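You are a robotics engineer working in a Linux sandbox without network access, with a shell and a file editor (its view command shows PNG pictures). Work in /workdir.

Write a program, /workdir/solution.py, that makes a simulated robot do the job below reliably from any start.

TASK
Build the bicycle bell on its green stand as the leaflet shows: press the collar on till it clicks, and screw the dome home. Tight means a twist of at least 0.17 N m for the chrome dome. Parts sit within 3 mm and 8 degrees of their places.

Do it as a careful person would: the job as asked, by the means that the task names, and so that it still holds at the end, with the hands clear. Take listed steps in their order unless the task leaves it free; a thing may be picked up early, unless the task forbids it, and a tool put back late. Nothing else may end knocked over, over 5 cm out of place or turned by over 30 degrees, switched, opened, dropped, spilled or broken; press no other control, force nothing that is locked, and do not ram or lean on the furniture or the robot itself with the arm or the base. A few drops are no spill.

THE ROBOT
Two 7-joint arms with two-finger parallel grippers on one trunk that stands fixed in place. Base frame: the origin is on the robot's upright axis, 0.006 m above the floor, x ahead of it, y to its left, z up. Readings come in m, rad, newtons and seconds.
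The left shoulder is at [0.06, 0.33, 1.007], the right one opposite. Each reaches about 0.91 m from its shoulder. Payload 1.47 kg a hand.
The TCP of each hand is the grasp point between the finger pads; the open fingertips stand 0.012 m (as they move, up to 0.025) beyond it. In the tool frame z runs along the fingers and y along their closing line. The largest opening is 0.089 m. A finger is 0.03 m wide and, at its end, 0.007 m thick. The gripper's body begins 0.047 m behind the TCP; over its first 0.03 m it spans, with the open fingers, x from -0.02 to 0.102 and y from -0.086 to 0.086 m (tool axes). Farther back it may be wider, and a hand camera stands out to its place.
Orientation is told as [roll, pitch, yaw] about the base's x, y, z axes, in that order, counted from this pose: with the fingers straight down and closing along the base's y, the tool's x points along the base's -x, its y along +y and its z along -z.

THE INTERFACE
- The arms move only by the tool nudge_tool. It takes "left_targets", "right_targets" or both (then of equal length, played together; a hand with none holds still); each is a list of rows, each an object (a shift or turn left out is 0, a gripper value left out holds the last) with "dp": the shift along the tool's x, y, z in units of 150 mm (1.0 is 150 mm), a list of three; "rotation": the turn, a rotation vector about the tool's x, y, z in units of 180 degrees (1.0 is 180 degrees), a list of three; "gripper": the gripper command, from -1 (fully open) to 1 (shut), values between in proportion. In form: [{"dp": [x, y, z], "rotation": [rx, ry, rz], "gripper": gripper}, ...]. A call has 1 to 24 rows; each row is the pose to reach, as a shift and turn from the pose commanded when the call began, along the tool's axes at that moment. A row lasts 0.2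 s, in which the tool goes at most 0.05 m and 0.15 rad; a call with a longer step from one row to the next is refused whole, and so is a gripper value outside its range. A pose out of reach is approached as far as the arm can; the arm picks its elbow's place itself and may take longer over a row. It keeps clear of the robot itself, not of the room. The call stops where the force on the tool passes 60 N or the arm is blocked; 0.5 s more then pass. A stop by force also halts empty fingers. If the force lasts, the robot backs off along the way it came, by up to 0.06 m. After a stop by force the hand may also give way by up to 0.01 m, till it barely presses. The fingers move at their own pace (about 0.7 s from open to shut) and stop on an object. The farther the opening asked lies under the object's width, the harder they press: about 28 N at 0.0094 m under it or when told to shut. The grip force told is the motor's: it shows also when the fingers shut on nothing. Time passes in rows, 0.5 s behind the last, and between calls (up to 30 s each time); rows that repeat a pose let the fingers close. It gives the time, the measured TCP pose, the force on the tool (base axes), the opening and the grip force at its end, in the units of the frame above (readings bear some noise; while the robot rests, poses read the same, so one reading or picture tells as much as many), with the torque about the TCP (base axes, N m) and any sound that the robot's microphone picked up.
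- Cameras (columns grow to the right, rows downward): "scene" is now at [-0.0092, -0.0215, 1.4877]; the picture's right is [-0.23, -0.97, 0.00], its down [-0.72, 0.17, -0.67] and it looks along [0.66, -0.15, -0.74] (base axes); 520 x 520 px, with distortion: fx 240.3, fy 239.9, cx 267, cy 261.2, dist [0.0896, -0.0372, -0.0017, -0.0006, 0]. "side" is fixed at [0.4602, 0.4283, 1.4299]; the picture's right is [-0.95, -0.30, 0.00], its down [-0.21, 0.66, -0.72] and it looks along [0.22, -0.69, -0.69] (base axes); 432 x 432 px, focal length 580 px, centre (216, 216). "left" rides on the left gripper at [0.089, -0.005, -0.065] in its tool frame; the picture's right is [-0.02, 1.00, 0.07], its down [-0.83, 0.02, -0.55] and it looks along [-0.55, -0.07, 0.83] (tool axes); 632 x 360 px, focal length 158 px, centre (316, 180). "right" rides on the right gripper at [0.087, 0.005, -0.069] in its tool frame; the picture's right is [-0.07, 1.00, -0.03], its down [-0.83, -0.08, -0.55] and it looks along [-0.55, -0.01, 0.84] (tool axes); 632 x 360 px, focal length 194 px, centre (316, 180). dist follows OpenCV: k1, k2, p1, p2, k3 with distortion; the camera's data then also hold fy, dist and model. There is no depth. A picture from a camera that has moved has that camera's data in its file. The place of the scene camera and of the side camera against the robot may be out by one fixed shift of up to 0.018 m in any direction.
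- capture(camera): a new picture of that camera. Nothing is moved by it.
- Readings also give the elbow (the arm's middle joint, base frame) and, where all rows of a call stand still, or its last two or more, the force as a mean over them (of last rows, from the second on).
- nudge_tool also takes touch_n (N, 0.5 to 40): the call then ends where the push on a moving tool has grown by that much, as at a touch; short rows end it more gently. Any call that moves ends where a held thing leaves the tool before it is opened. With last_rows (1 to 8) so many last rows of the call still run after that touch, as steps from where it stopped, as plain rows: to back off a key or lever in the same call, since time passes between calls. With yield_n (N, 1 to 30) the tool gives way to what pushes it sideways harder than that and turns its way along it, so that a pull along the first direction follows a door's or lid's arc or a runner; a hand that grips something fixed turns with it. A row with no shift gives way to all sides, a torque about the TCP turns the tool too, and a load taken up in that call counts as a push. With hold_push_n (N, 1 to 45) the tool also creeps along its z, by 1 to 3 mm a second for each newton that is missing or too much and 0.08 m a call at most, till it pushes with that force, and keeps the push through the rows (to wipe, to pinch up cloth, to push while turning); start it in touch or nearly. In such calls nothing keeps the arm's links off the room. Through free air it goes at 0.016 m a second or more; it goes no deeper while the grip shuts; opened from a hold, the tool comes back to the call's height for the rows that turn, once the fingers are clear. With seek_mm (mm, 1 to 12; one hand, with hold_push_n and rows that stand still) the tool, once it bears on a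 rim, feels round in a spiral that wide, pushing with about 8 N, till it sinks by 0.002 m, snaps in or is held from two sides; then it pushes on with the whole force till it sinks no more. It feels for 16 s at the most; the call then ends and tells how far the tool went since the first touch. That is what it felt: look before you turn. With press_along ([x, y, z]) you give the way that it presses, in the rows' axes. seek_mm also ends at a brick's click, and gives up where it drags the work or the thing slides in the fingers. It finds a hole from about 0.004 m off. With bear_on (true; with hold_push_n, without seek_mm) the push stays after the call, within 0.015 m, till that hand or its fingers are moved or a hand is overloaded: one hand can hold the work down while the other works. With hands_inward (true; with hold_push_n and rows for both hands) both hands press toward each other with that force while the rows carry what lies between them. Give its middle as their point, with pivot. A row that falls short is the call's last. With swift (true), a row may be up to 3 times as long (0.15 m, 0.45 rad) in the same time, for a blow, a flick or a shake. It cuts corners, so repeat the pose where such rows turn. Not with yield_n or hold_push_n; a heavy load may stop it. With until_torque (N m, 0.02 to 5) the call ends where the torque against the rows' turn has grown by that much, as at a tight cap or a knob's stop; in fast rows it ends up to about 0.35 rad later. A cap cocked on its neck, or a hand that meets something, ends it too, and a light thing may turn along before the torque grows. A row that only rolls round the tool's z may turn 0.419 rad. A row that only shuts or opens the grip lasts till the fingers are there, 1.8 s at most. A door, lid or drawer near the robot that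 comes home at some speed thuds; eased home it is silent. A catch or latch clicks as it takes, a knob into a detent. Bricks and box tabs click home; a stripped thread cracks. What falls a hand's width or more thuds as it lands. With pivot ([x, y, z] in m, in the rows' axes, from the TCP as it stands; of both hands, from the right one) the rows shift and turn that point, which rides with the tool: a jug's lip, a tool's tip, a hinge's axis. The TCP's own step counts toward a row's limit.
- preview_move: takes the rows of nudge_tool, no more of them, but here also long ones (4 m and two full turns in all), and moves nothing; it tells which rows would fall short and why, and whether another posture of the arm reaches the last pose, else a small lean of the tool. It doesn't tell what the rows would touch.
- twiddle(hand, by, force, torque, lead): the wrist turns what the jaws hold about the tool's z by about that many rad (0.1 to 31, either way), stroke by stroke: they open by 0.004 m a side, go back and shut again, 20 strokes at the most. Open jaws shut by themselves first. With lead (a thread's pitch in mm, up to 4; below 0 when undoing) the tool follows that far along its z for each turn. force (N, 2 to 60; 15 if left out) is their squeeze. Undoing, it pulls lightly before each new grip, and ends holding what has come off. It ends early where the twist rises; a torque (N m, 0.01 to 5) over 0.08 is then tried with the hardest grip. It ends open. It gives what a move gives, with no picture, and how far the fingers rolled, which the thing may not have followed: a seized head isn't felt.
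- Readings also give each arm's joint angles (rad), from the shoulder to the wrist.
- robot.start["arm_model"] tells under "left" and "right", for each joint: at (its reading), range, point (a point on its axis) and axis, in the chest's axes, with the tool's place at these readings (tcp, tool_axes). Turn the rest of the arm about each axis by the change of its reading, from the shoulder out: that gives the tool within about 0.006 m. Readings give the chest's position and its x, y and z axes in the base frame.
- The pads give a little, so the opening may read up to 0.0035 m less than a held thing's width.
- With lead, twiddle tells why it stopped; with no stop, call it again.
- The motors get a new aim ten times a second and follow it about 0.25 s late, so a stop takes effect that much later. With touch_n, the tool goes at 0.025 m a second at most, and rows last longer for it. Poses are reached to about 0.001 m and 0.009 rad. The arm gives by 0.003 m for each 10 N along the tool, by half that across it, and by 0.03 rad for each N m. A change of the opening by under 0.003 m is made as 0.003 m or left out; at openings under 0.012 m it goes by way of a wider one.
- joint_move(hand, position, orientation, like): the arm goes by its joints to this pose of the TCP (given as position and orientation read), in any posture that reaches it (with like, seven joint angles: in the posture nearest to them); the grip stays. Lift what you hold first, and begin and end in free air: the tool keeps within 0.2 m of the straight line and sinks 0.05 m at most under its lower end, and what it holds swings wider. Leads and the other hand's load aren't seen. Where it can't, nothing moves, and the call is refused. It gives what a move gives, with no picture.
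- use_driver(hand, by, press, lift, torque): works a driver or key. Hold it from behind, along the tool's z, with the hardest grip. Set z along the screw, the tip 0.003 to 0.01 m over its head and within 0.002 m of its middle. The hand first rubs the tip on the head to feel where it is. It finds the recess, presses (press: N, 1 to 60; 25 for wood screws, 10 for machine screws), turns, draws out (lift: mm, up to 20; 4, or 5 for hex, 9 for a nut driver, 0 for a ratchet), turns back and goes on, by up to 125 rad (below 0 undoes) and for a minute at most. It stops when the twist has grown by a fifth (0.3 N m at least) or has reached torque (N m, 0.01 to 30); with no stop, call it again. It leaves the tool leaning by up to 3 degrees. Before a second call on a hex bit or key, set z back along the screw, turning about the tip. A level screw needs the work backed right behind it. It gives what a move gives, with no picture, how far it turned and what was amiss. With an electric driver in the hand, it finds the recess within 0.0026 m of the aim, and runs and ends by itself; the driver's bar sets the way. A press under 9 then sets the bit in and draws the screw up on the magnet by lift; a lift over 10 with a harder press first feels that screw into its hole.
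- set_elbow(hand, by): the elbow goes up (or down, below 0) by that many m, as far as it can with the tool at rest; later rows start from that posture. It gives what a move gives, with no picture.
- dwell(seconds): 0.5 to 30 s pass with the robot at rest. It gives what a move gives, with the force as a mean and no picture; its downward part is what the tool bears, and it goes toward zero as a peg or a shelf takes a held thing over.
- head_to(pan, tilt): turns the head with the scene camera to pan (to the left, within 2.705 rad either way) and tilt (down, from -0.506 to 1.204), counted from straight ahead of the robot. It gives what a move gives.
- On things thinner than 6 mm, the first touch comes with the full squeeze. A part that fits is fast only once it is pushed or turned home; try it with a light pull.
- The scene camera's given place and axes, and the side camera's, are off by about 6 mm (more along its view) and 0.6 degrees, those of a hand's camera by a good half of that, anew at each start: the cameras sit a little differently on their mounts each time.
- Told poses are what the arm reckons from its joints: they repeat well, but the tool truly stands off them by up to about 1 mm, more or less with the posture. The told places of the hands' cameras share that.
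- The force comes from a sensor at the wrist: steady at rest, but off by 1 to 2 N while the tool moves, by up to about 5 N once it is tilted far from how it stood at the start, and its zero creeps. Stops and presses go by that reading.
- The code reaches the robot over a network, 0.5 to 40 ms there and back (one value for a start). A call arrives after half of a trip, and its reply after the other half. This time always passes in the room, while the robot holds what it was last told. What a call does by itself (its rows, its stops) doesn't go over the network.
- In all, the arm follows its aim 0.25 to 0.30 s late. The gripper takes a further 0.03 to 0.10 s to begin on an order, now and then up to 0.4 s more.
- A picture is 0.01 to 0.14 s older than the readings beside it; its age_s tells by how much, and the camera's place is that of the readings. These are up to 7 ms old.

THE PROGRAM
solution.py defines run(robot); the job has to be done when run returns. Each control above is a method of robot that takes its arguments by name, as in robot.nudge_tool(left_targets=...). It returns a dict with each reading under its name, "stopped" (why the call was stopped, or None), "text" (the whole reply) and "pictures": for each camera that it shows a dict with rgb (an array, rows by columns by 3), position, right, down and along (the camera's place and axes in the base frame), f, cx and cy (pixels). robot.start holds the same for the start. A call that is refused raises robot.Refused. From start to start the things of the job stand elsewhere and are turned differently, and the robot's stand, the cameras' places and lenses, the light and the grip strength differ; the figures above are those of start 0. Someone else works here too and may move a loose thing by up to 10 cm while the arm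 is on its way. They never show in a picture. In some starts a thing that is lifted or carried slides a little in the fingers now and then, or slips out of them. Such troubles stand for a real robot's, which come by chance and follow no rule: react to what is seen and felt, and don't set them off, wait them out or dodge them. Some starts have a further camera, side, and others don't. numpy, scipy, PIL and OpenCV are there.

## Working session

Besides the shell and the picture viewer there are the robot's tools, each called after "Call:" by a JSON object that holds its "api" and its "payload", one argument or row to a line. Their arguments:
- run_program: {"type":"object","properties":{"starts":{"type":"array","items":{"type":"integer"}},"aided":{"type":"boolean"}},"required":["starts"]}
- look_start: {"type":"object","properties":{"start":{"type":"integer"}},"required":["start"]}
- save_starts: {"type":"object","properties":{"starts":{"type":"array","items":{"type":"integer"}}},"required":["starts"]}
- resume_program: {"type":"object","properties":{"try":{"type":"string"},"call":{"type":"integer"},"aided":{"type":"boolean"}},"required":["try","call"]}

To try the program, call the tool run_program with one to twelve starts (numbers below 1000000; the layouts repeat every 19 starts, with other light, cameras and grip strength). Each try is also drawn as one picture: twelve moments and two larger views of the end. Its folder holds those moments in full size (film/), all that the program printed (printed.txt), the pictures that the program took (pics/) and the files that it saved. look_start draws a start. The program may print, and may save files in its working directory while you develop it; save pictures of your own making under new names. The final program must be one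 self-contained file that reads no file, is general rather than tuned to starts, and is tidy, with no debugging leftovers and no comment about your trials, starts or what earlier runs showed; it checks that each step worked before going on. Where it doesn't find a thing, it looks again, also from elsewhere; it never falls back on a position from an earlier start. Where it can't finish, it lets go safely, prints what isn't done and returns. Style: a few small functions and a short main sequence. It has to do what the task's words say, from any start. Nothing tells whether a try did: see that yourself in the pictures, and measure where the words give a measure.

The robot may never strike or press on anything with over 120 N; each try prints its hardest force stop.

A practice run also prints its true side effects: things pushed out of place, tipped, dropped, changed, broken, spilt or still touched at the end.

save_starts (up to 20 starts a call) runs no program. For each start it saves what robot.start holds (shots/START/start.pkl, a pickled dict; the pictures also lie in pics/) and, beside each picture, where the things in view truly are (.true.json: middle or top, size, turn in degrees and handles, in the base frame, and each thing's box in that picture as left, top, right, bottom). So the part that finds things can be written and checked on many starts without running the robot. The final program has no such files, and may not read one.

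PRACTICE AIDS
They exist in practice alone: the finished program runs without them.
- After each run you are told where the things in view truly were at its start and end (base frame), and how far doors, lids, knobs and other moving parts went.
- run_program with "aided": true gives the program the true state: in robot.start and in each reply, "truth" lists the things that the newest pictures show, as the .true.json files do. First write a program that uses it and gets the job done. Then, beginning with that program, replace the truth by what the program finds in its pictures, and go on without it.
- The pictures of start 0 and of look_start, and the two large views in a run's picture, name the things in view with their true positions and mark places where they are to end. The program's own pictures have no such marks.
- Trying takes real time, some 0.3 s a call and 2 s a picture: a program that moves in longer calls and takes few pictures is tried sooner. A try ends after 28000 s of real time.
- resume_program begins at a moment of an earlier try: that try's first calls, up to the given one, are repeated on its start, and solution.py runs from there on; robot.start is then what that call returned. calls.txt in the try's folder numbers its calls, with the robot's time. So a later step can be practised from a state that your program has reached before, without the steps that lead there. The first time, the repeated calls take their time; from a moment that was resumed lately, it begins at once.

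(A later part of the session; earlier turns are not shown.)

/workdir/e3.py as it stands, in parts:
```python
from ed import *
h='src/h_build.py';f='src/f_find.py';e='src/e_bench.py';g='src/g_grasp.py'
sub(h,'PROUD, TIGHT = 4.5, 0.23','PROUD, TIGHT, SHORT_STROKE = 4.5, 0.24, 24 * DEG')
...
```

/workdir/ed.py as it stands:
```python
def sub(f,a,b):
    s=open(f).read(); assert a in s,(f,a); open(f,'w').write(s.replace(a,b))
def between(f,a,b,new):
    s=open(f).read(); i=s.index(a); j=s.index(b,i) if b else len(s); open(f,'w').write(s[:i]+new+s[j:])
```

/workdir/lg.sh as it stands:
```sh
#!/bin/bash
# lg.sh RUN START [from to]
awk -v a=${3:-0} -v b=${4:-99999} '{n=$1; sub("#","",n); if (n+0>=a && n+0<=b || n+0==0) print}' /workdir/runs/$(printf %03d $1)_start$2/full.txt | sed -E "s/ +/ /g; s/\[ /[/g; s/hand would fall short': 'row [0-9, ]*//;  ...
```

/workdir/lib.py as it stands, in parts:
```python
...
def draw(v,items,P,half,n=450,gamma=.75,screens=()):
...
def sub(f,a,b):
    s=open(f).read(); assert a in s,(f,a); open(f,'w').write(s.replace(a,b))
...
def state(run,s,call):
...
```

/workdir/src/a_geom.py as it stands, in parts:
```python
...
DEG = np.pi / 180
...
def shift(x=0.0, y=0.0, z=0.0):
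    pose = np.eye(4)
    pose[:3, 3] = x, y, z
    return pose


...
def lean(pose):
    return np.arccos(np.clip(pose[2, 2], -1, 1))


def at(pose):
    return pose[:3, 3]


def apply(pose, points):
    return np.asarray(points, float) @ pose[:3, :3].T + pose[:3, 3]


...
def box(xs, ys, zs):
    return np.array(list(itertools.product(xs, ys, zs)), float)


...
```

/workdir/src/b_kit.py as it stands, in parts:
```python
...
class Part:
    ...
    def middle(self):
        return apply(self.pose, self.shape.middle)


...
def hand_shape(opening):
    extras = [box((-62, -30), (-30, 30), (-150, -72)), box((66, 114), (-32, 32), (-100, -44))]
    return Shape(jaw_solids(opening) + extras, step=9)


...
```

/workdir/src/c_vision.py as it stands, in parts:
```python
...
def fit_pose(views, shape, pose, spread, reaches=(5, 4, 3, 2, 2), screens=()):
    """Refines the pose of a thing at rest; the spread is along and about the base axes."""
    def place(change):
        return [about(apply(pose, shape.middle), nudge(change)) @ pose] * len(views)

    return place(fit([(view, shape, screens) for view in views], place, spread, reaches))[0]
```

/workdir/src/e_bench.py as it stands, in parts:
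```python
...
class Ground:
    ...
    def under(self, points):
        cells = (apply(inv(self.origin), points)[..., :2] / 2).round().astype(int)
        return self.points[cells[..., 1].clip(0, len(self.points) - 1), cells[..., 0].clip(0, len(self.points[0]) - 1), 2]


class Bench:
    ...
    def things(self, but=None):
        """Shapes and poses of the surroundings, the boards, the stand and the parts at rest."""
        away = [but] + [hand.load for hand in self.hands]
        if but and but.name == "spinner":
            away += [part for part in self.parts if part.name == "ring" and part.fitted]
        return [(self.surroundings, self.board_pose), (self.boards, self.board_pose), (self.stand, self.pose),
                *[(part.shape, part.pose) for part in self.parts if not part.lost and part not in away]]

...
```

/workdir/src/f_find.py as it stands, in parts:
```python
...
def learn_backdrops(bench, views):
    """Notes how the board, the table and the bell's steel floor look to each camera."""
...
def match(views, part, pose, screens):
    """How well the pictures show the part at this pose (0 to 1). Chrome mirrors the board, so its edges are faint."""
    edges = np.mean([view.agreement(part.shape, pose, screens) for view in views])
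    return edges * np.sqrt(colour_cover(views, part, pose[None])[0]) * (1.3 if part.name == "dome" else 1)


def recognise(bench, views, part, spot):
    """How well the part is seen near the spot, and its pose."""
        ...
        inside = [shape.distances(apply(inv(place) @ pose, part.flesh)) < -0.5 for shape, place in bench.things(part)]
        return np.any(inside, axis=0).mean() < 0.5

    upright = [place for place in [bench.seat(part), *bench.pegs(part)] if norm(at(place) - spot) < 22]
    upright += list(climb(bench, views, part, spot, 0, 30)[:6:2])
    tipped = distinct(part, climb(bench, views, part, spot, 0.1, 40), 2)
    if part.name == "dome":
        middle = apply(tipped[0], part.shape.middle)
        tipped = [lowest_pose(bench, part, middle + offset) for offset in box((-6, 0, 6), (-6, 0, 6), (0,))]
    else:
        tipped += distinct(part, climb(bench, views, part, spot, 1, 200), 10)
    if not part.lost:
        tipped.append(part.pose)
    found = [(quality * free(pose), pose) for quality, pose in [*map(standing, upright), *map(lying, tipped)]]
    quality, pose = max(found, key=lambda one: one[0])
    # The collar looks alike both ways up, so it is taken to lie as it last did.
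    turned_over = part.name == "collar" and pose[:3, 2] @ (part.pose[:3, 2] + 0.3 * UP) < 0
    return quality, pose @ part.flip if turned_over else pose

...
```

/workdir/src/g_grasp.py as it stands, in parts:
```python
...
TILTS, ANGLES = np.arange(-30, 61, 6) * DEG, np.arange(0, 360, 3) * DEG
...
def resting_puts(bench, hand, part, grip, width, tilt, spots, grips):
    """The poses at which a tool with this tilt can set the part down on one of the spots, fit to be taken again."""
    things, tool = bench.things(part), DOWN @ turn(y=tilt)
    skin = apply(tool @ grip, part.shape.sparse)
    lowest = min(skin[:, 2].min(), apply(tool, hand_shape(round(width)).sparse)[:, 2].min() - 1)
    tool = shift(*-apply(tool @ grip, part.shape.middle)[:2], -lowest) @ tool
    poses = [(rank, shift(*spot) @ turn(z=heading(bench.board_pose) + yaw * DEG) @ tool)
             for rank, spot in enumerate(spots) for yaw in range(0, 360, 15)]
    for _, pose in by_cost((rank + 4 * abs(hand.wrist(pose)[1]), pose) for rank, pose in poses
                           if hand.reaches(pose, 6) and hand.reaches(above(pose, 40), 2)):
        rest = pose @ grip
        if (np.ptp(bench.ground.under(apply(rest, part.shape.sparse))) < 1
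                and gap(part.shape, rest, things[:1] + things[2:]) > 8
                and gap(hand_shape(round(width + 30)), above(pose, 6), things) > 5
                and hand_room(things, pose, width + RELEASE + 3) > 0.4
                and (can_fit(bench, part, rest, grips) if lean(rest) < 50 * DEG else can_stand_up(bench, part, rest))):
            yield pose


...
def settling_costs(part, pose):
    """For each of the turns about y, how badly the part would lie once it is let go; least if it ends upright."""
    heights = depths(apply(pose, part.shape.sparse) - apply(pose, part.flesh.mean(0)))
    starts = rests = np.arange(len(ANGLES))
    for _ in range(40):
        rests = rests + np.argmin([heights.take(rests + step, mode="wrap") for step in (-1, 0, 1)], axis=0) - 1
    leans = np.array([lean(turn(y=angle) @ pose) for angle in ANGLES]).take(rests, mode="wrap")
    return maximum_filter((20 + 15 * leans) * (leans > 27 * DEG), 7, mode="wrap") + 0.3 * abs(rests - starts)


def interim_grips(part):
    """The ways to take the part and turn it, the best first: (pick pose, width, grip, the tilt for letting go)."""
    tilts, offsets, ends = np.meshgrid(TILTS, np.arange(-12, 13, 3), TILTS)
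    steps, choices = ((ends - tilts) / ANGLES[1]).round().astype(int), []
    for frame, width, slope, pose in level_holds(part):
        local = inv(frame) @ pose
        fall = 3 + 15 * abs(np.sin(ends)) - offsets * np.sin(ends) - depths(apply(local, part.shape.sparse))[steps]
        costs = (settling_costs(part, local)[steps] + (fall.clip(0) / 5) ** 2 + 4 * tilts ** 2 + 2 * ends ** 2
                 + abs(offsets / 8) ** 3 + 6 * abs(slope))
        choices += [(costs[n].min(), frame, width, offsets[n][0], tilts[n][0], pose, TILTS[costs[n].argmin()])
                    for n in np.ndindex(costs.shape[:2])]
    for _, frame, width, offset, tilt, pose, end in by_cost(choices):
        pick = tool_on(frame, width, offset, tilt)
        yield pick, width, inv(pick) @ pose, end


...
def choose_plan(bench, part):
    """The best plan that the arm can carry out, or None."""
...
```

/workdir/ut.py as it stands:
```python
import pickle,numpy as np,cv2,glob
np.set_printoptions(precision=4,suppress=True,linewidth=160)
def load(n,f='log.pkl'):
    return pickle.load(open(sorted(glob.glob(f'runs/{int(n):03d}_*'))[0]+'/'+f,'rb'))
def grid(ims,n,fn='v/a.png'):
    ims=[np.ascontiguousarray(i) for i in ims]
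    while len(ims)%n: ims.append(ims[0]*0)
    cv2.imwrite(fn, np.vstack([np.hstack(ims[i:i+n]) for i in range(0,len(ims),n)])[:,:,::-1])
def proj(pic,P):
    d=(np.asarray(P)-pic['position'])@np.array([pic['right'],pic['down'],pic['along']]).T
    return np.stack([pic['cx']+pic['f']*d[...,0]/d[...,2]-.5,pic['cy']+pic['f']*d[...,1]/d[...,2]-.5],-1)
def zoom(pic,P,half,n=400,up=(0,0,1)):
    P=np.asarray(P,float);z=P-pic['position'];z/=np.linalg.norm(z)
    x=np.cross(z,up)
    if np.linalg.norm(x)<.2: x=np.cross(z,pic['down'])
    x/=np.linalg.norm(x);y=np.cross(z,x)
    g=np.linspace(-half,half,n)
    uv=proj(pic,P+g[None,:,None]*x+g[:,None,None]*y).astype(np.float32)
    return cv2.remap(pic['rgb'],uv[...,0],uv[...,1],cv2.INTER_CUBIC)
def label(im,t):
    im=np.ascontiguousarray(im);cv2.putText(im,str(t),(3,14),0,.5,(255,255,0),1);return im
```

```bash
cd /workdir; grep -n "plan collar" runs/025_start8/full.txt | cut -c1-30; W=190 ./lg.sh 25 8 | grep -v "search\|touch " | awk '/plan collar/{f=1} f' | head -90
```

```text
87:#345 plan collar left FIT w
#345 plan collar left FIT w 12.35 26.35 tilt [0. -0.] ends 0 at [0. -0. 80.] yaw 0 grip [0. 0. 29.] room 3.62
#349 hover 0.6 True [0.2 0.15 -0. ]
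#355 closed 12.4 12.35 [0. -0.1 0.2]
#356 lifted 12.4 [0. 0. 0.2]
#361 stand 0.53 1 [-0.17 0.65] 0.25
#361 in hand [0.69 0.24 0.23 0.56 0.24 0.2 ] [0.12 -0.02 0.14]
#361 held [1.2 0.7 97.7] lean 1 | true d [-0. -0.5 0.5] tilt 0
#365 lowered [-0.12 0.12 2.75] [0.7 -0.5 0.2]
#378 stand 0.59 1 [0.18 -0.31] -0.34
#378 lever [0.04 0.08 -0.26] -0.37
#378 spinner [-0.29 -0.21 -0.42] -0.66
#378 review collar [0.42 0.4 0.36 0.19 0.14] [-0.31 -0.1 1.33] 0.33 [0.5 0.4 81.3] lean 0 | true d [0.4 0. 0.9] tilt 0
 #389 nudge_tool {'heard': 'snap'} 
#389 pressed 20 False [-0.21 -0.23 0.95]
#403 stand 0.59 1 [0.11 -0.04] 0.02
#403 lever [0.09 0.07 -0.26] -0.43
#403 spinner [-0.34 -0.2 -0.42] -0.85
#403 review collar [0.42 0.36 0.22 0.18 0.13] [-0.03 -0.04 0.23] 0.18 [0.8 0.6 80.2] lean 0 | true d [0.2 -0.7 -0. ] tilt 0
#415 confirm dome 0.0 [260.2 -10.5 -12.6] lean 0 | true d [-33.8 -92. 1.1] tilt 0
#434 stand 0.51 1 [0.02 0.54] 0.43
#434 edge -267.0 [-0.51 -0.68 0. ] -0.27
#444 confirm dome 0.32 [342.1 -64.3 -12.6] lean 0 | true d [-2.6 0.7 1.1] tilt 0
#445 plan dome right interim w 60.72 74.72 tilt [17. 17.] ends 0 at [-134. -15. 0.] yaw 120 grip [-5. -0. 24.] room 0.92
#450 hover 0.35 True [0.5 -0.13 -0. ]
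#456 closed 60.4 60.72 [0. 0.3 2.2]
#457 lifted 60.4 [-0.1 0. -0.6]
 #459 nudge_tool row 5: the held thing left the tool; the commanded pose is now the {'heard': 'thud'} 
Trouble: the dome slipped out of the fingers
#485 stand 0.52 1 [-0.18 -0.13] -0.03
#485 edge -267.0 [-0.3 -0.61 0. ] -0.24
#496 confirm dome 0.53 [334.3 -22. -12.6] lean 0 | true d [-3.4 -0.3 1. ] tilt 180
#497 plan dome right interim w 60.72 74.72 tilt [17. 17.] ends 0 at [-134. -15. 0.] yaw 120 grip [-5. 0. 24.] room 0.93
#501 hover 0.36 True [-0.94 -1.28 0. ]
#507 closed 59.5 60.72 [0.7 0.4 -1.2]
#508 lifted 59.5 [0. 0.2 -0.5]
#514 set down 0.68 [0.4 0.4 -0.3]
Trouble: a place cannot be seen
#532 confirm dome 0.46 [-132.5 -17.9 -0. ] lean 0 | true d [-0.1 -0.8 0.5] tilt 180
#533 plan dome left FIT w 60.72 74.72 tilt [-0. 0.] ends 0 at [0. 0. 72.] yaw 98 grip [0. -0. 22.] room 1.94
#538 hover 0.39 True [2.36 2.2 -0. ]
Trouble: the dome is no longer where it was
#553 confirm dome 0.39 [-130.9 -15.4 -0. ] lean 0 | true d [-3. 0. 0.5] tilt 180
#554 plan dome left FIT w 60.72 74.72 tilt [0. -0.] ends 0 at [0. 0. 72.] yaw 83 grip [0. 0. 22.] room 1.94
#559 hover 0.29 True [0.33 0.77 -0. ]
#565 closed 59.2 60.72 [0.7 -0.1 -0.2]
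#566 lifted 59.2 [0.1 0.2 -0.7]
#571 stand 0.51 1 [-0.89 -0.44] -0.22
#571 in hand [0.17 0.21 0.13 0.17 0.17 0.19] [-2.21 -0.09 -4.62]
#571 held [-0.2 -1.2 102.9] lean 1 | true d [0.4 -0.2 -4.4] tilt 180
#574 blocked 26.14 [0.39 -0.28 26.14] [0.5 -0.3 0.4]
 #575 nudge_tool {'the left tool went since the first touch': [0.0008, 0.001, 0.0]} 
#575 lowered [1.49 0.62 26.14] [0.6 -1.1 4.9]
Trouble: the dome does not go down its pin
#583 stand 0.54 1 [0.2 -0.37] -0.51
#587 set down 2.89 [0.8 -0.3 0.2]
#604 confirm dome 0.52 [-131.6 -14.8 -0. ] lean 0 | true d [-2.4 2.2 0.5] tilt 180
#605 plan dome left FIT w 60.72 74.72 tilt [-0. -0.] ends 0 at [0. 0. 72.] yaw 83 grip [0. 0. 22.] room 1.94
#609 hover 0.32 True [-0.06 0.19 0. ]
#615 closed 60.4 60.72 [0.7 -0.5 -0.3]
#616 lifted 60.4 [-0.2 0. -0.5]
#621 stand 0.51 1 [-0.55 0.12] 0.48
#621 in hand [0.21 0.17 0.16 0.2 0.19 0.18] [0.08 0.06 0.15]
#621 held [0.5 0.1 97.4] lean 0 | true d [-2.2 -0.8 1.1] tilt 179
#625 blocked 20.46 [-0.17 -0.04 20.76] [0.8 -0.2 0.4]
 #626 nudge_tool {'the left tool went since the first touch': [0.0006, -0.0002, -0.0001]} 
#626 lowered [1.13 -0.54 20.36] [1.4 0.6 5.2]
Trouble: the dome does not go down its pin
#634 stand 0.56 1 [0.28 -0.11] -0.31
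#638 set down 0.36 [0.7 -0.2 -0.5]
#654 confirm dome 0.45 [-132.8 -15.8 -0. ] lean 0 | true d [-2.1 1.3 0.5] tilt 180
#655 plan dome left FIT w 60.72 74.72 tilt [0. -0.] ends 0 at [0. 0. 72.] yaw 98 grip [0. -0. 22.] room 1.93
#660 hover 0.39 True [1.67 1.17 -0. ]
#666 closed 60.4 60.72 [0.1 0. 2.2]
#667 lifted 60.4 [-0.1 0.1 -0.6]
#672 stand 0.54 1 [-0.76 0.11] 0.35
#672 in hand [0.17 0.17 0.14 0.22 0.19 0.2 ] [0.21 0.05 0.53]
#672 held [0.9 -0.3 97.2] lean 7 | true d [0.3 0.1 1.3] tilt 179
#677 blocked 20.38 [0.43 0.99 20.48] [0.8 -0.1 0.5]
 #678 nudge_tool {'the left tool went since the first touch': [0.0008, 0.0004, 0.0]} 
#678 lowered [1.73 1.19 20.18] [0.5 -0.5 5.2]
Trouble: the dome does not go down its pin
#686 stand 0.52 1 [0.67 0.19] -0.14
#690 set down -0.44 [1. -0.2 -0.6]
#706 confirm dome 0.42 [-133.5 -12.4 -0. ] lean 0 | true d [-3.2 -1.3 0.5] tilt 180
#707 plan dome left FIT w 60.72 74.72 tilt [0. -0.] ends 0 at [0. -0. 72.] yaw 83 grip [0. 0. 22.] room 1.93
#711 hover 0.33 True [-0.23 0.13 -0. ]
#717 closed 60.0 60.72 [0.9 -0.3 -0.1]
#718 lifted 60.0 [0.3 -0.3 -0.4]
#723 stand 0.5 1 [-0.6 -0.02] 0.09
#723 in hand [0.21 0.14 0.13 0.19 0.18 0.15] [-0.02 0.04 0.05]
```

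```bash
cd /workdir && cat > t25.py <<'EOF'
import os;os.environ['OMP_NUM_THREADS']=os.environ['OPENBLAS_NUM_THREADS']='1'
from lib import *
import sys,re
ims=[]
for run,s in eval(sys.argv[1]):
    calls=[int(l.split()[0][1:]) for l in open(f'runs/{run:03d}_start{s}/full.txt') if 'confirm dome' in l][:7]
    b,V=state(run,s,calls[0]);learn_backdrops(b,V[:18]);p=b.parts[7]
    for c in calls:
        W=[v for v in V if v.r['call']<=c][-3:];t=[t for v in W for t in v.r['truth'] if t['name']=='chrome dome']
        if not t: continue
        t=t[-1];m=1000*np.array(t['centre']);sc=b.things(p)[1:];out=[]
        if 5<t['tilt']<170: continue
        for F in (np.eye(4),p.flip):
            best=[]
            for o in box((-4,0,4),(-4,0,4),(0,)):
                T=shift(*m[:2]+o[:2],b.ground.under(m))@F
                T=fit_pose(W,p.shape,T,[2,2,.2,5,5,10],screens=sc);best.append((match(W,p,T,sc),T))
            out.append(max(best,key=lambda x:x[0]))
        print(run,s,c,t['tilt'],[(round(q,2),(apply(T,p.shape.middle)-m).round(1),round(lean(T)/DEG)) for q,T in out])
        if t['tilt']>170 and len(ims)<6: ims+=[draw(v,[(p.shape,out[1][1])],m,45,380) for v in W]
if ims: grid(ims,3)
EOF
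(python3 t25.py "[(25,8),(25,4),(25,0)]" > /tmp/a.txt & python3 t25.py "[(22,4),(25,6),(25,7),(25,11),(25,12),(25,14),(22,10)]" > /tmp/b.txt; wait); cat /tmp/a.txt /tmp/b.txt | sed 's/np.float..//g;s/array//g'
```

```text
22 4 573 0 [((0.38), ([ 0.3,  0.5, -0.3]), 3), ((0.16), ([-0.2, -4.1, -0.2]), 178)]
22 4 603 0 [((0.3), ([ 1.6, -0.4, -0.3]), 3), ((0.16), ([ 4.1, -4. , -0.2]), 176)]
22 4 634 0 [((0.33), ([ 0.3, -0.6, -0.3]), 1), ((0.17), ([ 5.1, -0.8, -0.2]), 178)]
22 4 664 0 [((0.3), ([ 0.9, -0.3, -0.3]), 2), ((0.16), ([-3.1,  3.2, -0.2]), 174)]
22 4 695 0 [((0.33), ([ 0.4, -0.2, -0.3]), 1), ((0.16), ([ 5. , -0.3, -0.2]), 179)]
22 4 726 0 [((0.29), ([ 0.5, -0.2, -0.3]), 0), ((0.15), ([-0.5,  0.3, -0.2]), 179)]
22 4 756 0 [((0.29), ([ 1.6, -0. , -0.3]), 2), ((0.16), ([-0.4,  1.1, -0.2]), 176)]
25 6 536 0 [((0.61), ([-0.5,  0.2, -0.2]), 2), ((0.2), ([ 3.5,  0.5, -0.3]), 176)]
25 6 572 0 [((0.31), ([-0.4, -0.7, -0.3]), 0), ((0.16), ([-5.6, -0.4, -0.3]), 170)]
25 7 406 0 [((0.35), ([-0.6, -0.2,  0.6]), 2), ((0.2), ([ 4.4, -0.9,  0.7]), 177)]
25 11 531 0 [((0.46), ([ 0.6,  0.2, -0.6]), 2), ((0.22), ([-0.9, -1.4, -0.5]), 177)]
22 10 435 0 [((0.62), ([-0.1,  0.3, -0.4]), 3), ((0.19), ([-0.3,  0.8, -0.4]), 178)]
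```

View /workdir/v/a.png

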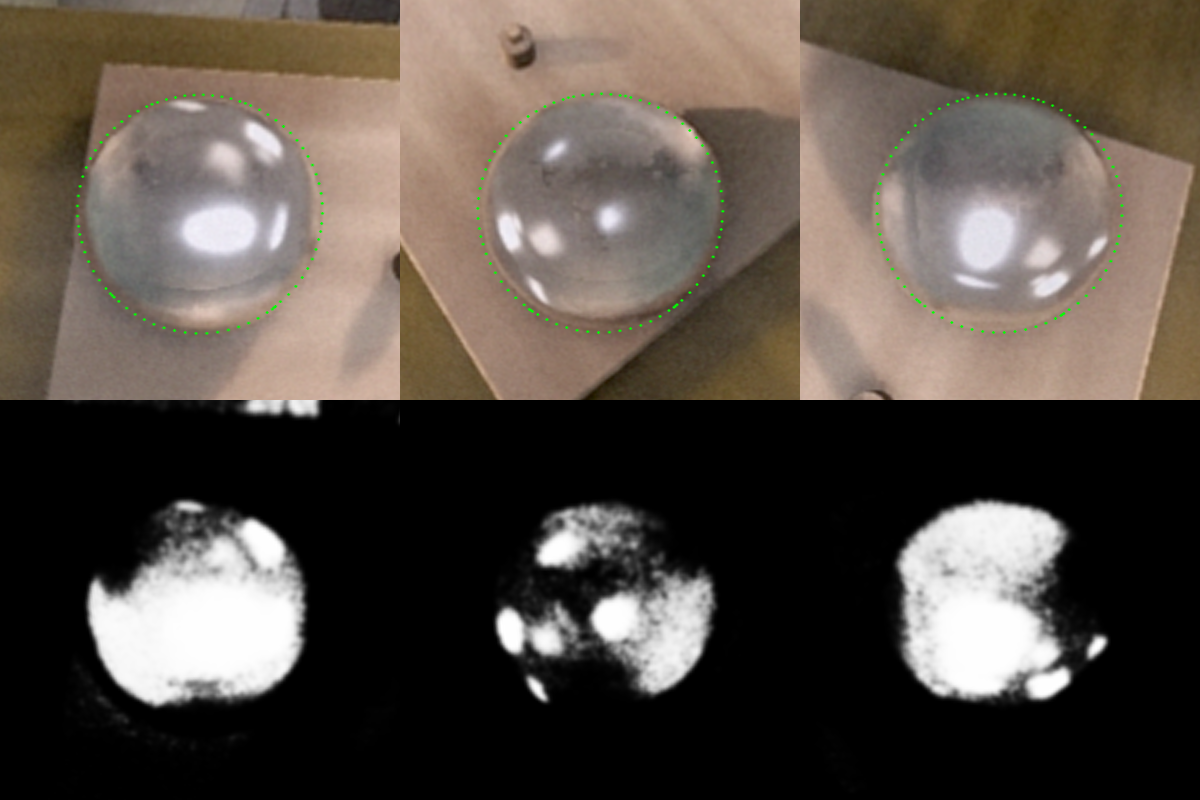

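```bash
cd /workdir && free -m | head -2; python3 t25.py "[(25,8)]" 2>&1 | sed 's/np.float..//g;s/array//g'; echo rc $?
```

```text
               total        used        free      shared  buff/cache   available
Mem:            3983         270        3796          13          81        3713
25 8 415 0 [((0.31), ([ 0.1,  0.4, -1.1]), 1), ((0.14), ([ 0.5, -1.5, -1. ]), 177)]
25 8 444 0 [((0.3), ([ 0.2, -2.5, -1.1]), 3), ((0.14), ([ 5.5, -3.8, -1.1]), 179)]
25 8 532 180 [((0.4), ([ 0.6,  0.5, -0.5]), 1), ((0.81), ([-0. ,  0.8, -0.5]), 179)]
25 8 553 180 [((0.38), ([ 0.5,  0.6, -0.5]), 1), ((0.74), ([ 0. ,  0.9, -0.5]), 179)]
25 8 604 180 [((0.44), ([ 0.3, -0.2, -0.5]), 2), ((0.82), ([-0.3, -0. , -0.5]), 180)]
25 8 654 180 [((0.41), ([ 0.2, -0.1, -0.5]), 0), ((0.78), ([ 0.2, -0. , -0.5]), 179)]
rc 0
```

View /workdir/v/a.png

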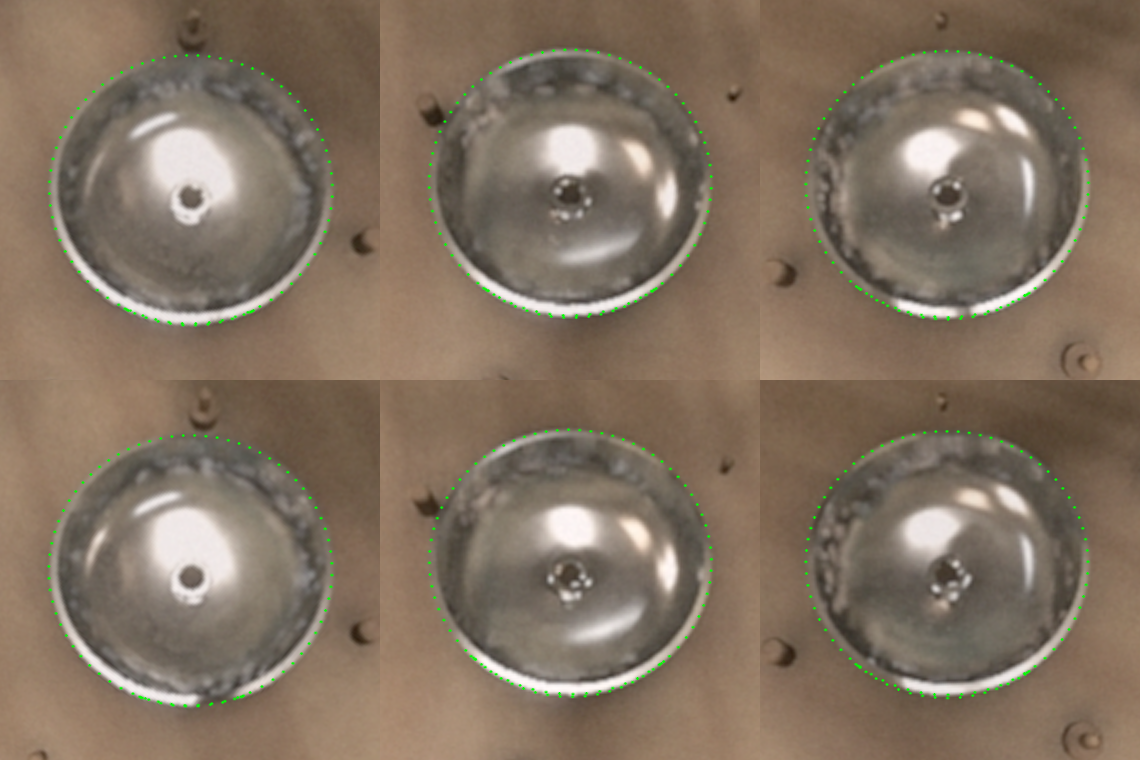

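```bash
cd /workdir && python3 - <<'EOF'
import json,glob
for s in (0,2,6,7,8,12):
    for f in glob.glob(f'shots/{s}/pics/*scene*.true.json')[:1]:
        T=json.load(open(f));T=T if isinstance(T,list) else T.get('things',T)
        print(s,[(t['name'],t['size'],t['centre'][2]) for t in T if t['name'] in('bicycle bell board','bell base')])
EOF
grep -n "BOARD_THICKNESS" src/*; grep -h "confirm \(dome\|lever\|spinner\).*-1[0-3]\.[0-9]*\] lean 0" runs/02[25]_start*/full.txt | sed -E 's/ +/ /g'
```

```text
0 [('bell base', [0.096, 0.078, 0.095], 0.795), ('bicycle bell board', [0.47, 0.203, 0.026], 0.747)]
2 [('bell base', [0.083, 0.068, 0.082], 0.802), ('bicycle bell board', [0.408, 0.176, 0.022], 0.761)]
6 [('bell base', [0.085, 0.069, 0.085], 0.786), ('bicycle bell board', [0.418, 0.18, 0.023], 0.744)]
7 [('bell base', [0.085, 0.068, 0.084], 0.796), ('bicycle bell board', [0.413, 0.178, 0.023], 0.754)]
8 [('bell base', [0.094, 0.076, 0.093], 0.796), ('bicycle bell board', [0.461, 0.199, 0.025], 0.75)]
12 [('bell base', [0.086, 0.07, 0.085], 0.793)]
src/b_kit.py:11:BOARD_X, BOARD_Y, BOARD_THICKNESS = (-222.6, 222.6), (-101.0, 91.0), 12.2
src/b_kit.py:39:    return Shape([box(BOARD_X, BOARD_Y, (-BOARD_THICKNESS, 0))], size=size, step=5)
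src/b_kit.py:44:    heights = (-size * BOARD_THICKNESS, 0)
src/b_kit.py:51:    table, back = -BOARD_THICKNESS * size, 106
src/e_bench.py:12:        self.origin = bench.board_pose @ shift(-320, -150, -bench.size * BOARD_THICKNESS)
src/f_find.py:94:    areas = [plane((-200, 200, 12), (-90, 80, 12), 0), plane((245, 420, 8), (-100, 90, 8), -BOARD_THICKNESS),
#355 confirm spinner 0.74 [ 34.1 -117.7 -11.8] lean 0 | true d [-0. -0.8 0.2] tilt 0
#561 confirm dome 0.57 [259. -8.2 -11.9] lean 0 | true d [-0.6 -0. 0.5] tilt 0
#89 confirm lever 0.79 [-237.6 -68.9 -11.1] lean 0 | true d [2.9 0.6 0.2] tilt 0
#531 confirm dome 0.48 [299.4 12.9 -12.4] lean 0 | true d [-0.7 -0.4 0.5] tilt 0
#68 confirm lever 0.65 [-173.6 -125.2 -11.5] lean 0 | true d [-0.1 2.9 -0.6] tilt 0
#207 confirm spinner 0.48 [ 133.7 -123.1 -11.6] lean 0 | true d [-0.2 -0.8 -0.5] tilt 0
#439 confirm dome 0.58 [234.7 -71.5 -11.5] lean 0 | true d [ 0.4 -1.8 5.7] tilt 14
#406 confirm dome 0.37 [258.9 56.7 -11.3] lean 0 | true d [ 0.8 0.6 -0.7] tilt 0
#415 confirm dome 0.0 [260.2 -10.5 -12.6] lean 0 | true d [-33.8 -92. 1.1] tilt 0
#444 confirm dome 0.32 [342.1 -64.3 -12.6] lean 0 | true d [-2.6 0.7 1.1] tilt 0
#496 confirm dome 0.53 [334.3 -22. -12.6] lean 0 | true d [-3.4 -0.3 1. ] tilt 180
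```

```bash
cd /workdir && python3 - <<'EOF'
from ed import *
f='src/f_find.py'
sub(f,'''for offset in box((-6, 0, 6), (-6, 0, 6), (0,))]
''','''for offset in box((-6, 0, 6), (-6, 0, 6), (0,))]
        tipped += [shift(*at(pose)[:2], bench.ground.under(at(pose))) @ part.flip for pose in tipped]
''')
f='src/g_grasp.py'
sub(f,'''    tilts, offsets, ends = np.meshgrid(TILTS, np.arange(-12, 13, 3), TILTS)
''','''    # The dome does not rest on its side, so it has to be turned over in one swing.
    swing = np.arange(-72, 61, 6) * DEG if part.name == "dome" else TILTS
    tilts, offsets, ends = np.meshgrid(TILTS, np.arange(-12, 13, 3), swing)
''')
sub(f,"TILTS[costs[n].argmin()]","swing[costs[n].argmin()]")
sub(f,"if lean(rest) < 50 * DEG else","if lean(rest) < 65 * DEG else")
EOF
cat > t26.py <<'EOF'
from lib import *
b,V=state(25,8,496);learn_backdrops(b,V[:18]);p=b.parts[7]
for c in (496,532):
    W=[v for v in V if v.r['call']<=c][-3:];p.pose=W[0].r['parts'][7];t=time.time()
    q,p.pose=recognise(b,W,p,p.middle());print(q,lean(p.pose)/DEG,time.time()-t)
    for pick,w,grip,end in itertools.islice(interim_grips(p),0,1500,100): print(round(np.arcsin(pick[2,0])/DEG),round(end/DEG),at(grip).round(),end=' | ')
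    pl=choose_plan(b,p);print(time.time()-t)
EOF
timeout 550 python3 t26.py
```

```text
0.6680391659030863 173.34096544222834 1.1685259342193604
42 -72 [ 3. -0. 15.] | 48 -72 [ 6. -0. 16.] | 42 -72 [ 6. -0. 15.] | 60 -72 [10. -0. 16.] | 54 -72 [ 6.  0. 15.] | 59 -72 [ 3. -0. 16.] | 60 -72 [ 3.  0. 16.] | 60 -72 [ 3.  0. 16.] | 60 -72 [11.  0. 14.] | 53 -72 [12. -0. 16.] | 42 -72 [15.  0. 15.] | 42 -72 [17. -0. 13.] | 48 -72 [15.  0. 15.] | 0 -6 [-0.  0. 14.] | 0 -6 [-0.  0. 14.] | plan dome right interim w 60.72 74.72 tilt [ 41. -73.] ends 59 at [115. -26.  88.] yaw -75 grip [ 3. -0. 15.] room 4
4.855372905731201
0.8014832111594801 179.47534449805224 1.2122156620025635
48 -72 [ 3.  0. 15.] | 48 -72 [ 8.  0. 14.] | 54 -72 [ 6.  0. 16.] | 60 -72 [ 3.  0. 16.] | 60 -72 [ 6.  0. 16.] | 60 -72 [ 9.  0. 15.] | 54 -72 [ 9.  0. 16.] | 60 -72 [12. -0. 15.] | 48 -72 [12.  0. 15.] | 54 -72 [14.  0. 14.] | 60 -72 [-6. -0. 16.] | 48 -72 [-9.  0. 15.] | 60 -72 [15.  0. 16.] | 0 0 [ 0.  0. 14.] | -6 -6 [-0.  0. 14.] | plan dome left interim w 60.72 74.72 tilt [ 48. -73.] ends 59 at [-139.  -24.   88.] yaw -120 grip [ 3.  0. 15.] room 4
4.785900354385376
```

```bash
cd /workdir && python3 - <<'EOF'
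from ed import *
f='src/g_grasp.py'
sub(f,'''    skin = apply(tool @ grip, part.shape.sparse)
    lowest = min(skin[:, 2].min(), apply(tool, hand_shape(round(width)).sparse)[:, 2].min() - 1)
''','''    body = hand_shape(round(width)).sparse
    body = body[body[:, 0] < 60]  # The camera may hang over the table's edge.
    lowest = min(apply(tool @ grip, part.shape.sparse)[:, 2].min(), apply(tool, body)[:, 2].min() - 1)
''')
sub(f,"+ 0.3 * abs(rests - starts)","+ ((rests - starts) / 6) ** 2")
EOF
sed -i '/interim_grips/d' t26.py; timeout 550 python3 t26.py; for s in 4 12 6; do echo == $s; W=170 ./lg.sh 25 $s | grep -v "touch \|in hand\|held\|closed\|lifted\|hover\|stroke" | grep -B4 -A1 Trouble; done
```

```text
0.6680391659030863 173.34096544222834 1.2512028217315674
plan dome right interim w 60.72 74.72 tilt [ 53. -73.] ends 49 at [174. -84.  23.] yaw -90 grip [ 3.  0. 16.] room 3.17
20.59756088256836
0.8014832111594801 179.47534449805224 1.366528034210205
plan dome left interim w 60.72 74.72 tilt [ 53. -73.] ends 53 at [-52. -84.  24.] yaw -90 grip [ 3.  0. 16.] room 4
119.1388189792633
== 4
#105 stand 0.68 1 [-0.03 -0.06] 0.23
#105 review lever [0.58 0.54 0.5 0.28 0.16] [-0.22 0.15 -0.67] -0.45 [-2.5 -19.5 66.4] lean 1 | true d [-2.9 2.5 0.5] tilt 0
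#115 confirm spring 0.5 [-91.4 37.2 6.4] lean 0 | true d [-1.2 0.6 0.5] tilt 0
#116 plan spring left FIT w 12.1 26.1 tilt [-0. 0.] ends 0 at [-2. -19. 69.] yaw 88 grip [0. 0. 29.] room 1.96
Trouble: the spring slipped out of the fingers
#155 stand 0.64 1 [0.03 0.09] 0.17
--
#298 lever [-0.19 0.17 -0.67] -0.77
#298 review spinner [0.62 0.57 0.33 0.19 0.13 0.1 0.07 0.06 0.07 0.05 0.05] [0.14 0.17 -1.28] -0.39 [0.1 -0.1 65.8] lean 1 | true d [-1. 0.1 0.2] tilt 0
#309 confirm ring 0.58 [145.7 -49.3 8.7] lean 0 | true d [-0.4 1. 0.3] tilt 0
#312 plan ring left FIT w 14.22 28.22 tilt [6. 6.] ends 1 at [-18. 0. 81.] yaw 30 grip [5. -0. 25.] room 1.03
Trouble: the fingers did not get down to the ring
#336 confirm ring 0.6 [145.5 -49.4 8.7] lean 0 | true d [-0.2 0.8 0.3] tilt 0
#339 plan ring left FIT w 14.22 28.22 tilt [6. 6.] ends 1 at [-18. 0. 81.] yaw 30 grip [5. -0. 25.] room 0.94
Trouble: the fingers did not get down to the ring
#360 confirm ring 0.62 [145.5 -49.2 8.7] lean 0 | true d [-0.3 0.7 0.3] tilt 0
#363 plan ring left FIT w 14.22 28.22 tilt [6. 6.] ends 1 at [-18. 0. 81.] yaw 30 grip [5. -0. 25.] room 0.89
Trouble: the fingers did not get down to the ring
#385 confirm ring 0.57 [145.6 -49.4 8.7] lean 0 | true d [-0.2 0.9 0.3] tilt 0
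--
#554 plan dome left interim w 62.63 76.63 tilt [17. 17.] ends 0 at [-117. 0. 0.] yaw 60 grip [-5. 0. 24.] room 1.1
#571 set down 0.57 [-0.4 -0.3 1.3]
#585 confirm dome 0.43 [-118. 0.6 -0.1] lean 0 | true d [0.3 -1.2 0.2] tilt 0
#586 plan dome left FIT w 62.63 76.63 tilt [0. 0.] ends 0 at [-0. -0. 75.] yaw 83 grip [0. 0. 22.] room 2.06
Trouble: the dome is no longer where it was
#607 confirm dome 0.55 [-116.6 1.8 -0. ] lean 0 | true d [-1.1 -0.1 0.2] tilt 0
--
#791 twist 420.18 [-0.9 -3.4 0.1] -22.99 [-0.2 -0.69 97.3 ]
 #792 nudge_tool {'right_still pressing with': 15} 
#793 eased [0.2 1.09 1.55] [-0.4 -0.9 1.7] 0.0 [0.04 -0.03 0.02]
#794 up [-0.5 0.69 5.55] [-1.5 -1.4 -1.3]
Trouble: no way is free for the right hand
#813 confirm dome 0.86 [-0.7 0.5 74.6] lean 0 | true d [-0.5 0.2 -0.5] tilt 0
== 12
#85 stand 0.42 1 [-0.89 -0.16] 0.37
#90 lowered [0.06 0.33 -0.28] [-2. 0.9 1.7]
#102 stand 0.45 1 [-0.11 -0.17] -0.37
#102 review lever [0.54 0.5 0.46 0.19] [0.13 0.19 -0.55] -0.3 [-1.3 -17.2 59. ] lean 1 | true d [-1.2 2.2 0.8] tilt 0
Trouble: a place cannot be seen
#117 confirm spring 0.38 [-79.3 14.4 -0. ] lean 0 | true d [0.2 -1. 0. ] tilt 0
--
#546 review dome [0.33 0.27 0.21 0.16 0.13 0.12 0.11] [0.01 -0.93 -0.66] 0.21 [-1.2 2. 65.6] lean 1 | true d [-4.9 -8.9 -2.4] tilt 30
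#555 confirm dome 0.53 [3. -0.5 61. ] lean 0 | true d [-3. -4.5 2.2] tilt 30
#556 plan dome right FIT w 55.6 64.6 tilt [-0. -0.] ends 0 at [0. -0. 66.] yaw 98 grip [0. -0. 22.] room 1.21
#567 caught [2.2 1.1 -4.9] [0.3 -0.3 -0.2]
Trouble: the dome is caught
#586 confirm dome 0.53 [2.2 -0. 63.4] lean 23 | true d [-1. -1.8 0.6] tilt 30
== 6
#102 plan lever right interim w 2.0 11.0 tilt [-31. 59.] ends 0 at [140. 6. 0.] yaw -180 grip [-12. 30. 32.] room 1.84
#119 set down 3.47 [1.1 0.3 0.5]
#132 confirm lever 0.74 [138.5 6.2 -0. ] lean 0 | true d [-2.1 0.3 -0. ] tilt 0
#133 plan lever right FIT w 2.0 7.0 tilt [0. 0.] ends 0 at [-2. -17. 59.] yaw 126 grip [0. 30. 31.] room 2.48
Trouble: the lever slipped out of the fingers
#172 stand 0.56 1 [0.01 0.12] 0.16
--
#199 stand 0.59 1 [-0.35 -0.11] 0.02
#204 lowered [-0.2 0.21 0.84] [0.2 2.8 3.4]
#217 stand 0.64 1 [-0.45 -0.17] 0.39
#217 review lever [0.61 0.57 0.52 0.25] [0.06 -0.31 0.17] 0.42 [-2.3 -17.8 59.1] lean 1 | true d [-1.6 1.8 -0.2] tilt 0
Trouble: a place cannot be seen
#231 confirm spring 0.54 [-81.4 33.3 5.6] lean 0 | true d [0.7 0.3 0.4] tilt 0
--
#526 review collar [0.43 0.39 0.25 0.21 0.12] [0.07 0.08 0.56] 0.02 [-0.6 -0.6 73. ] lean 1 | true d [0.2 -0.1 -0.8] tilt 0
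#536 confirm dome 0.67 [172.7 68.6 -0. ] lean 0 | true d [0.4 -0.5 0.2] tilt 0
#537 plan dome right interim w 54.98 68.98 tilt [-12. -12.] ends 0 at [-121. -12. -0.] yaw -106 grip [4. 0. 25.] room 1.41
#553 set down -0.17 [0. -0.2 0.8]
Trouble: a place cannot be seen
#572 confirm dome 0.34 [-120.8 -14.8 -0. ] lean 0 | true d [0.7 -0.4 0.3] tilt 0
```

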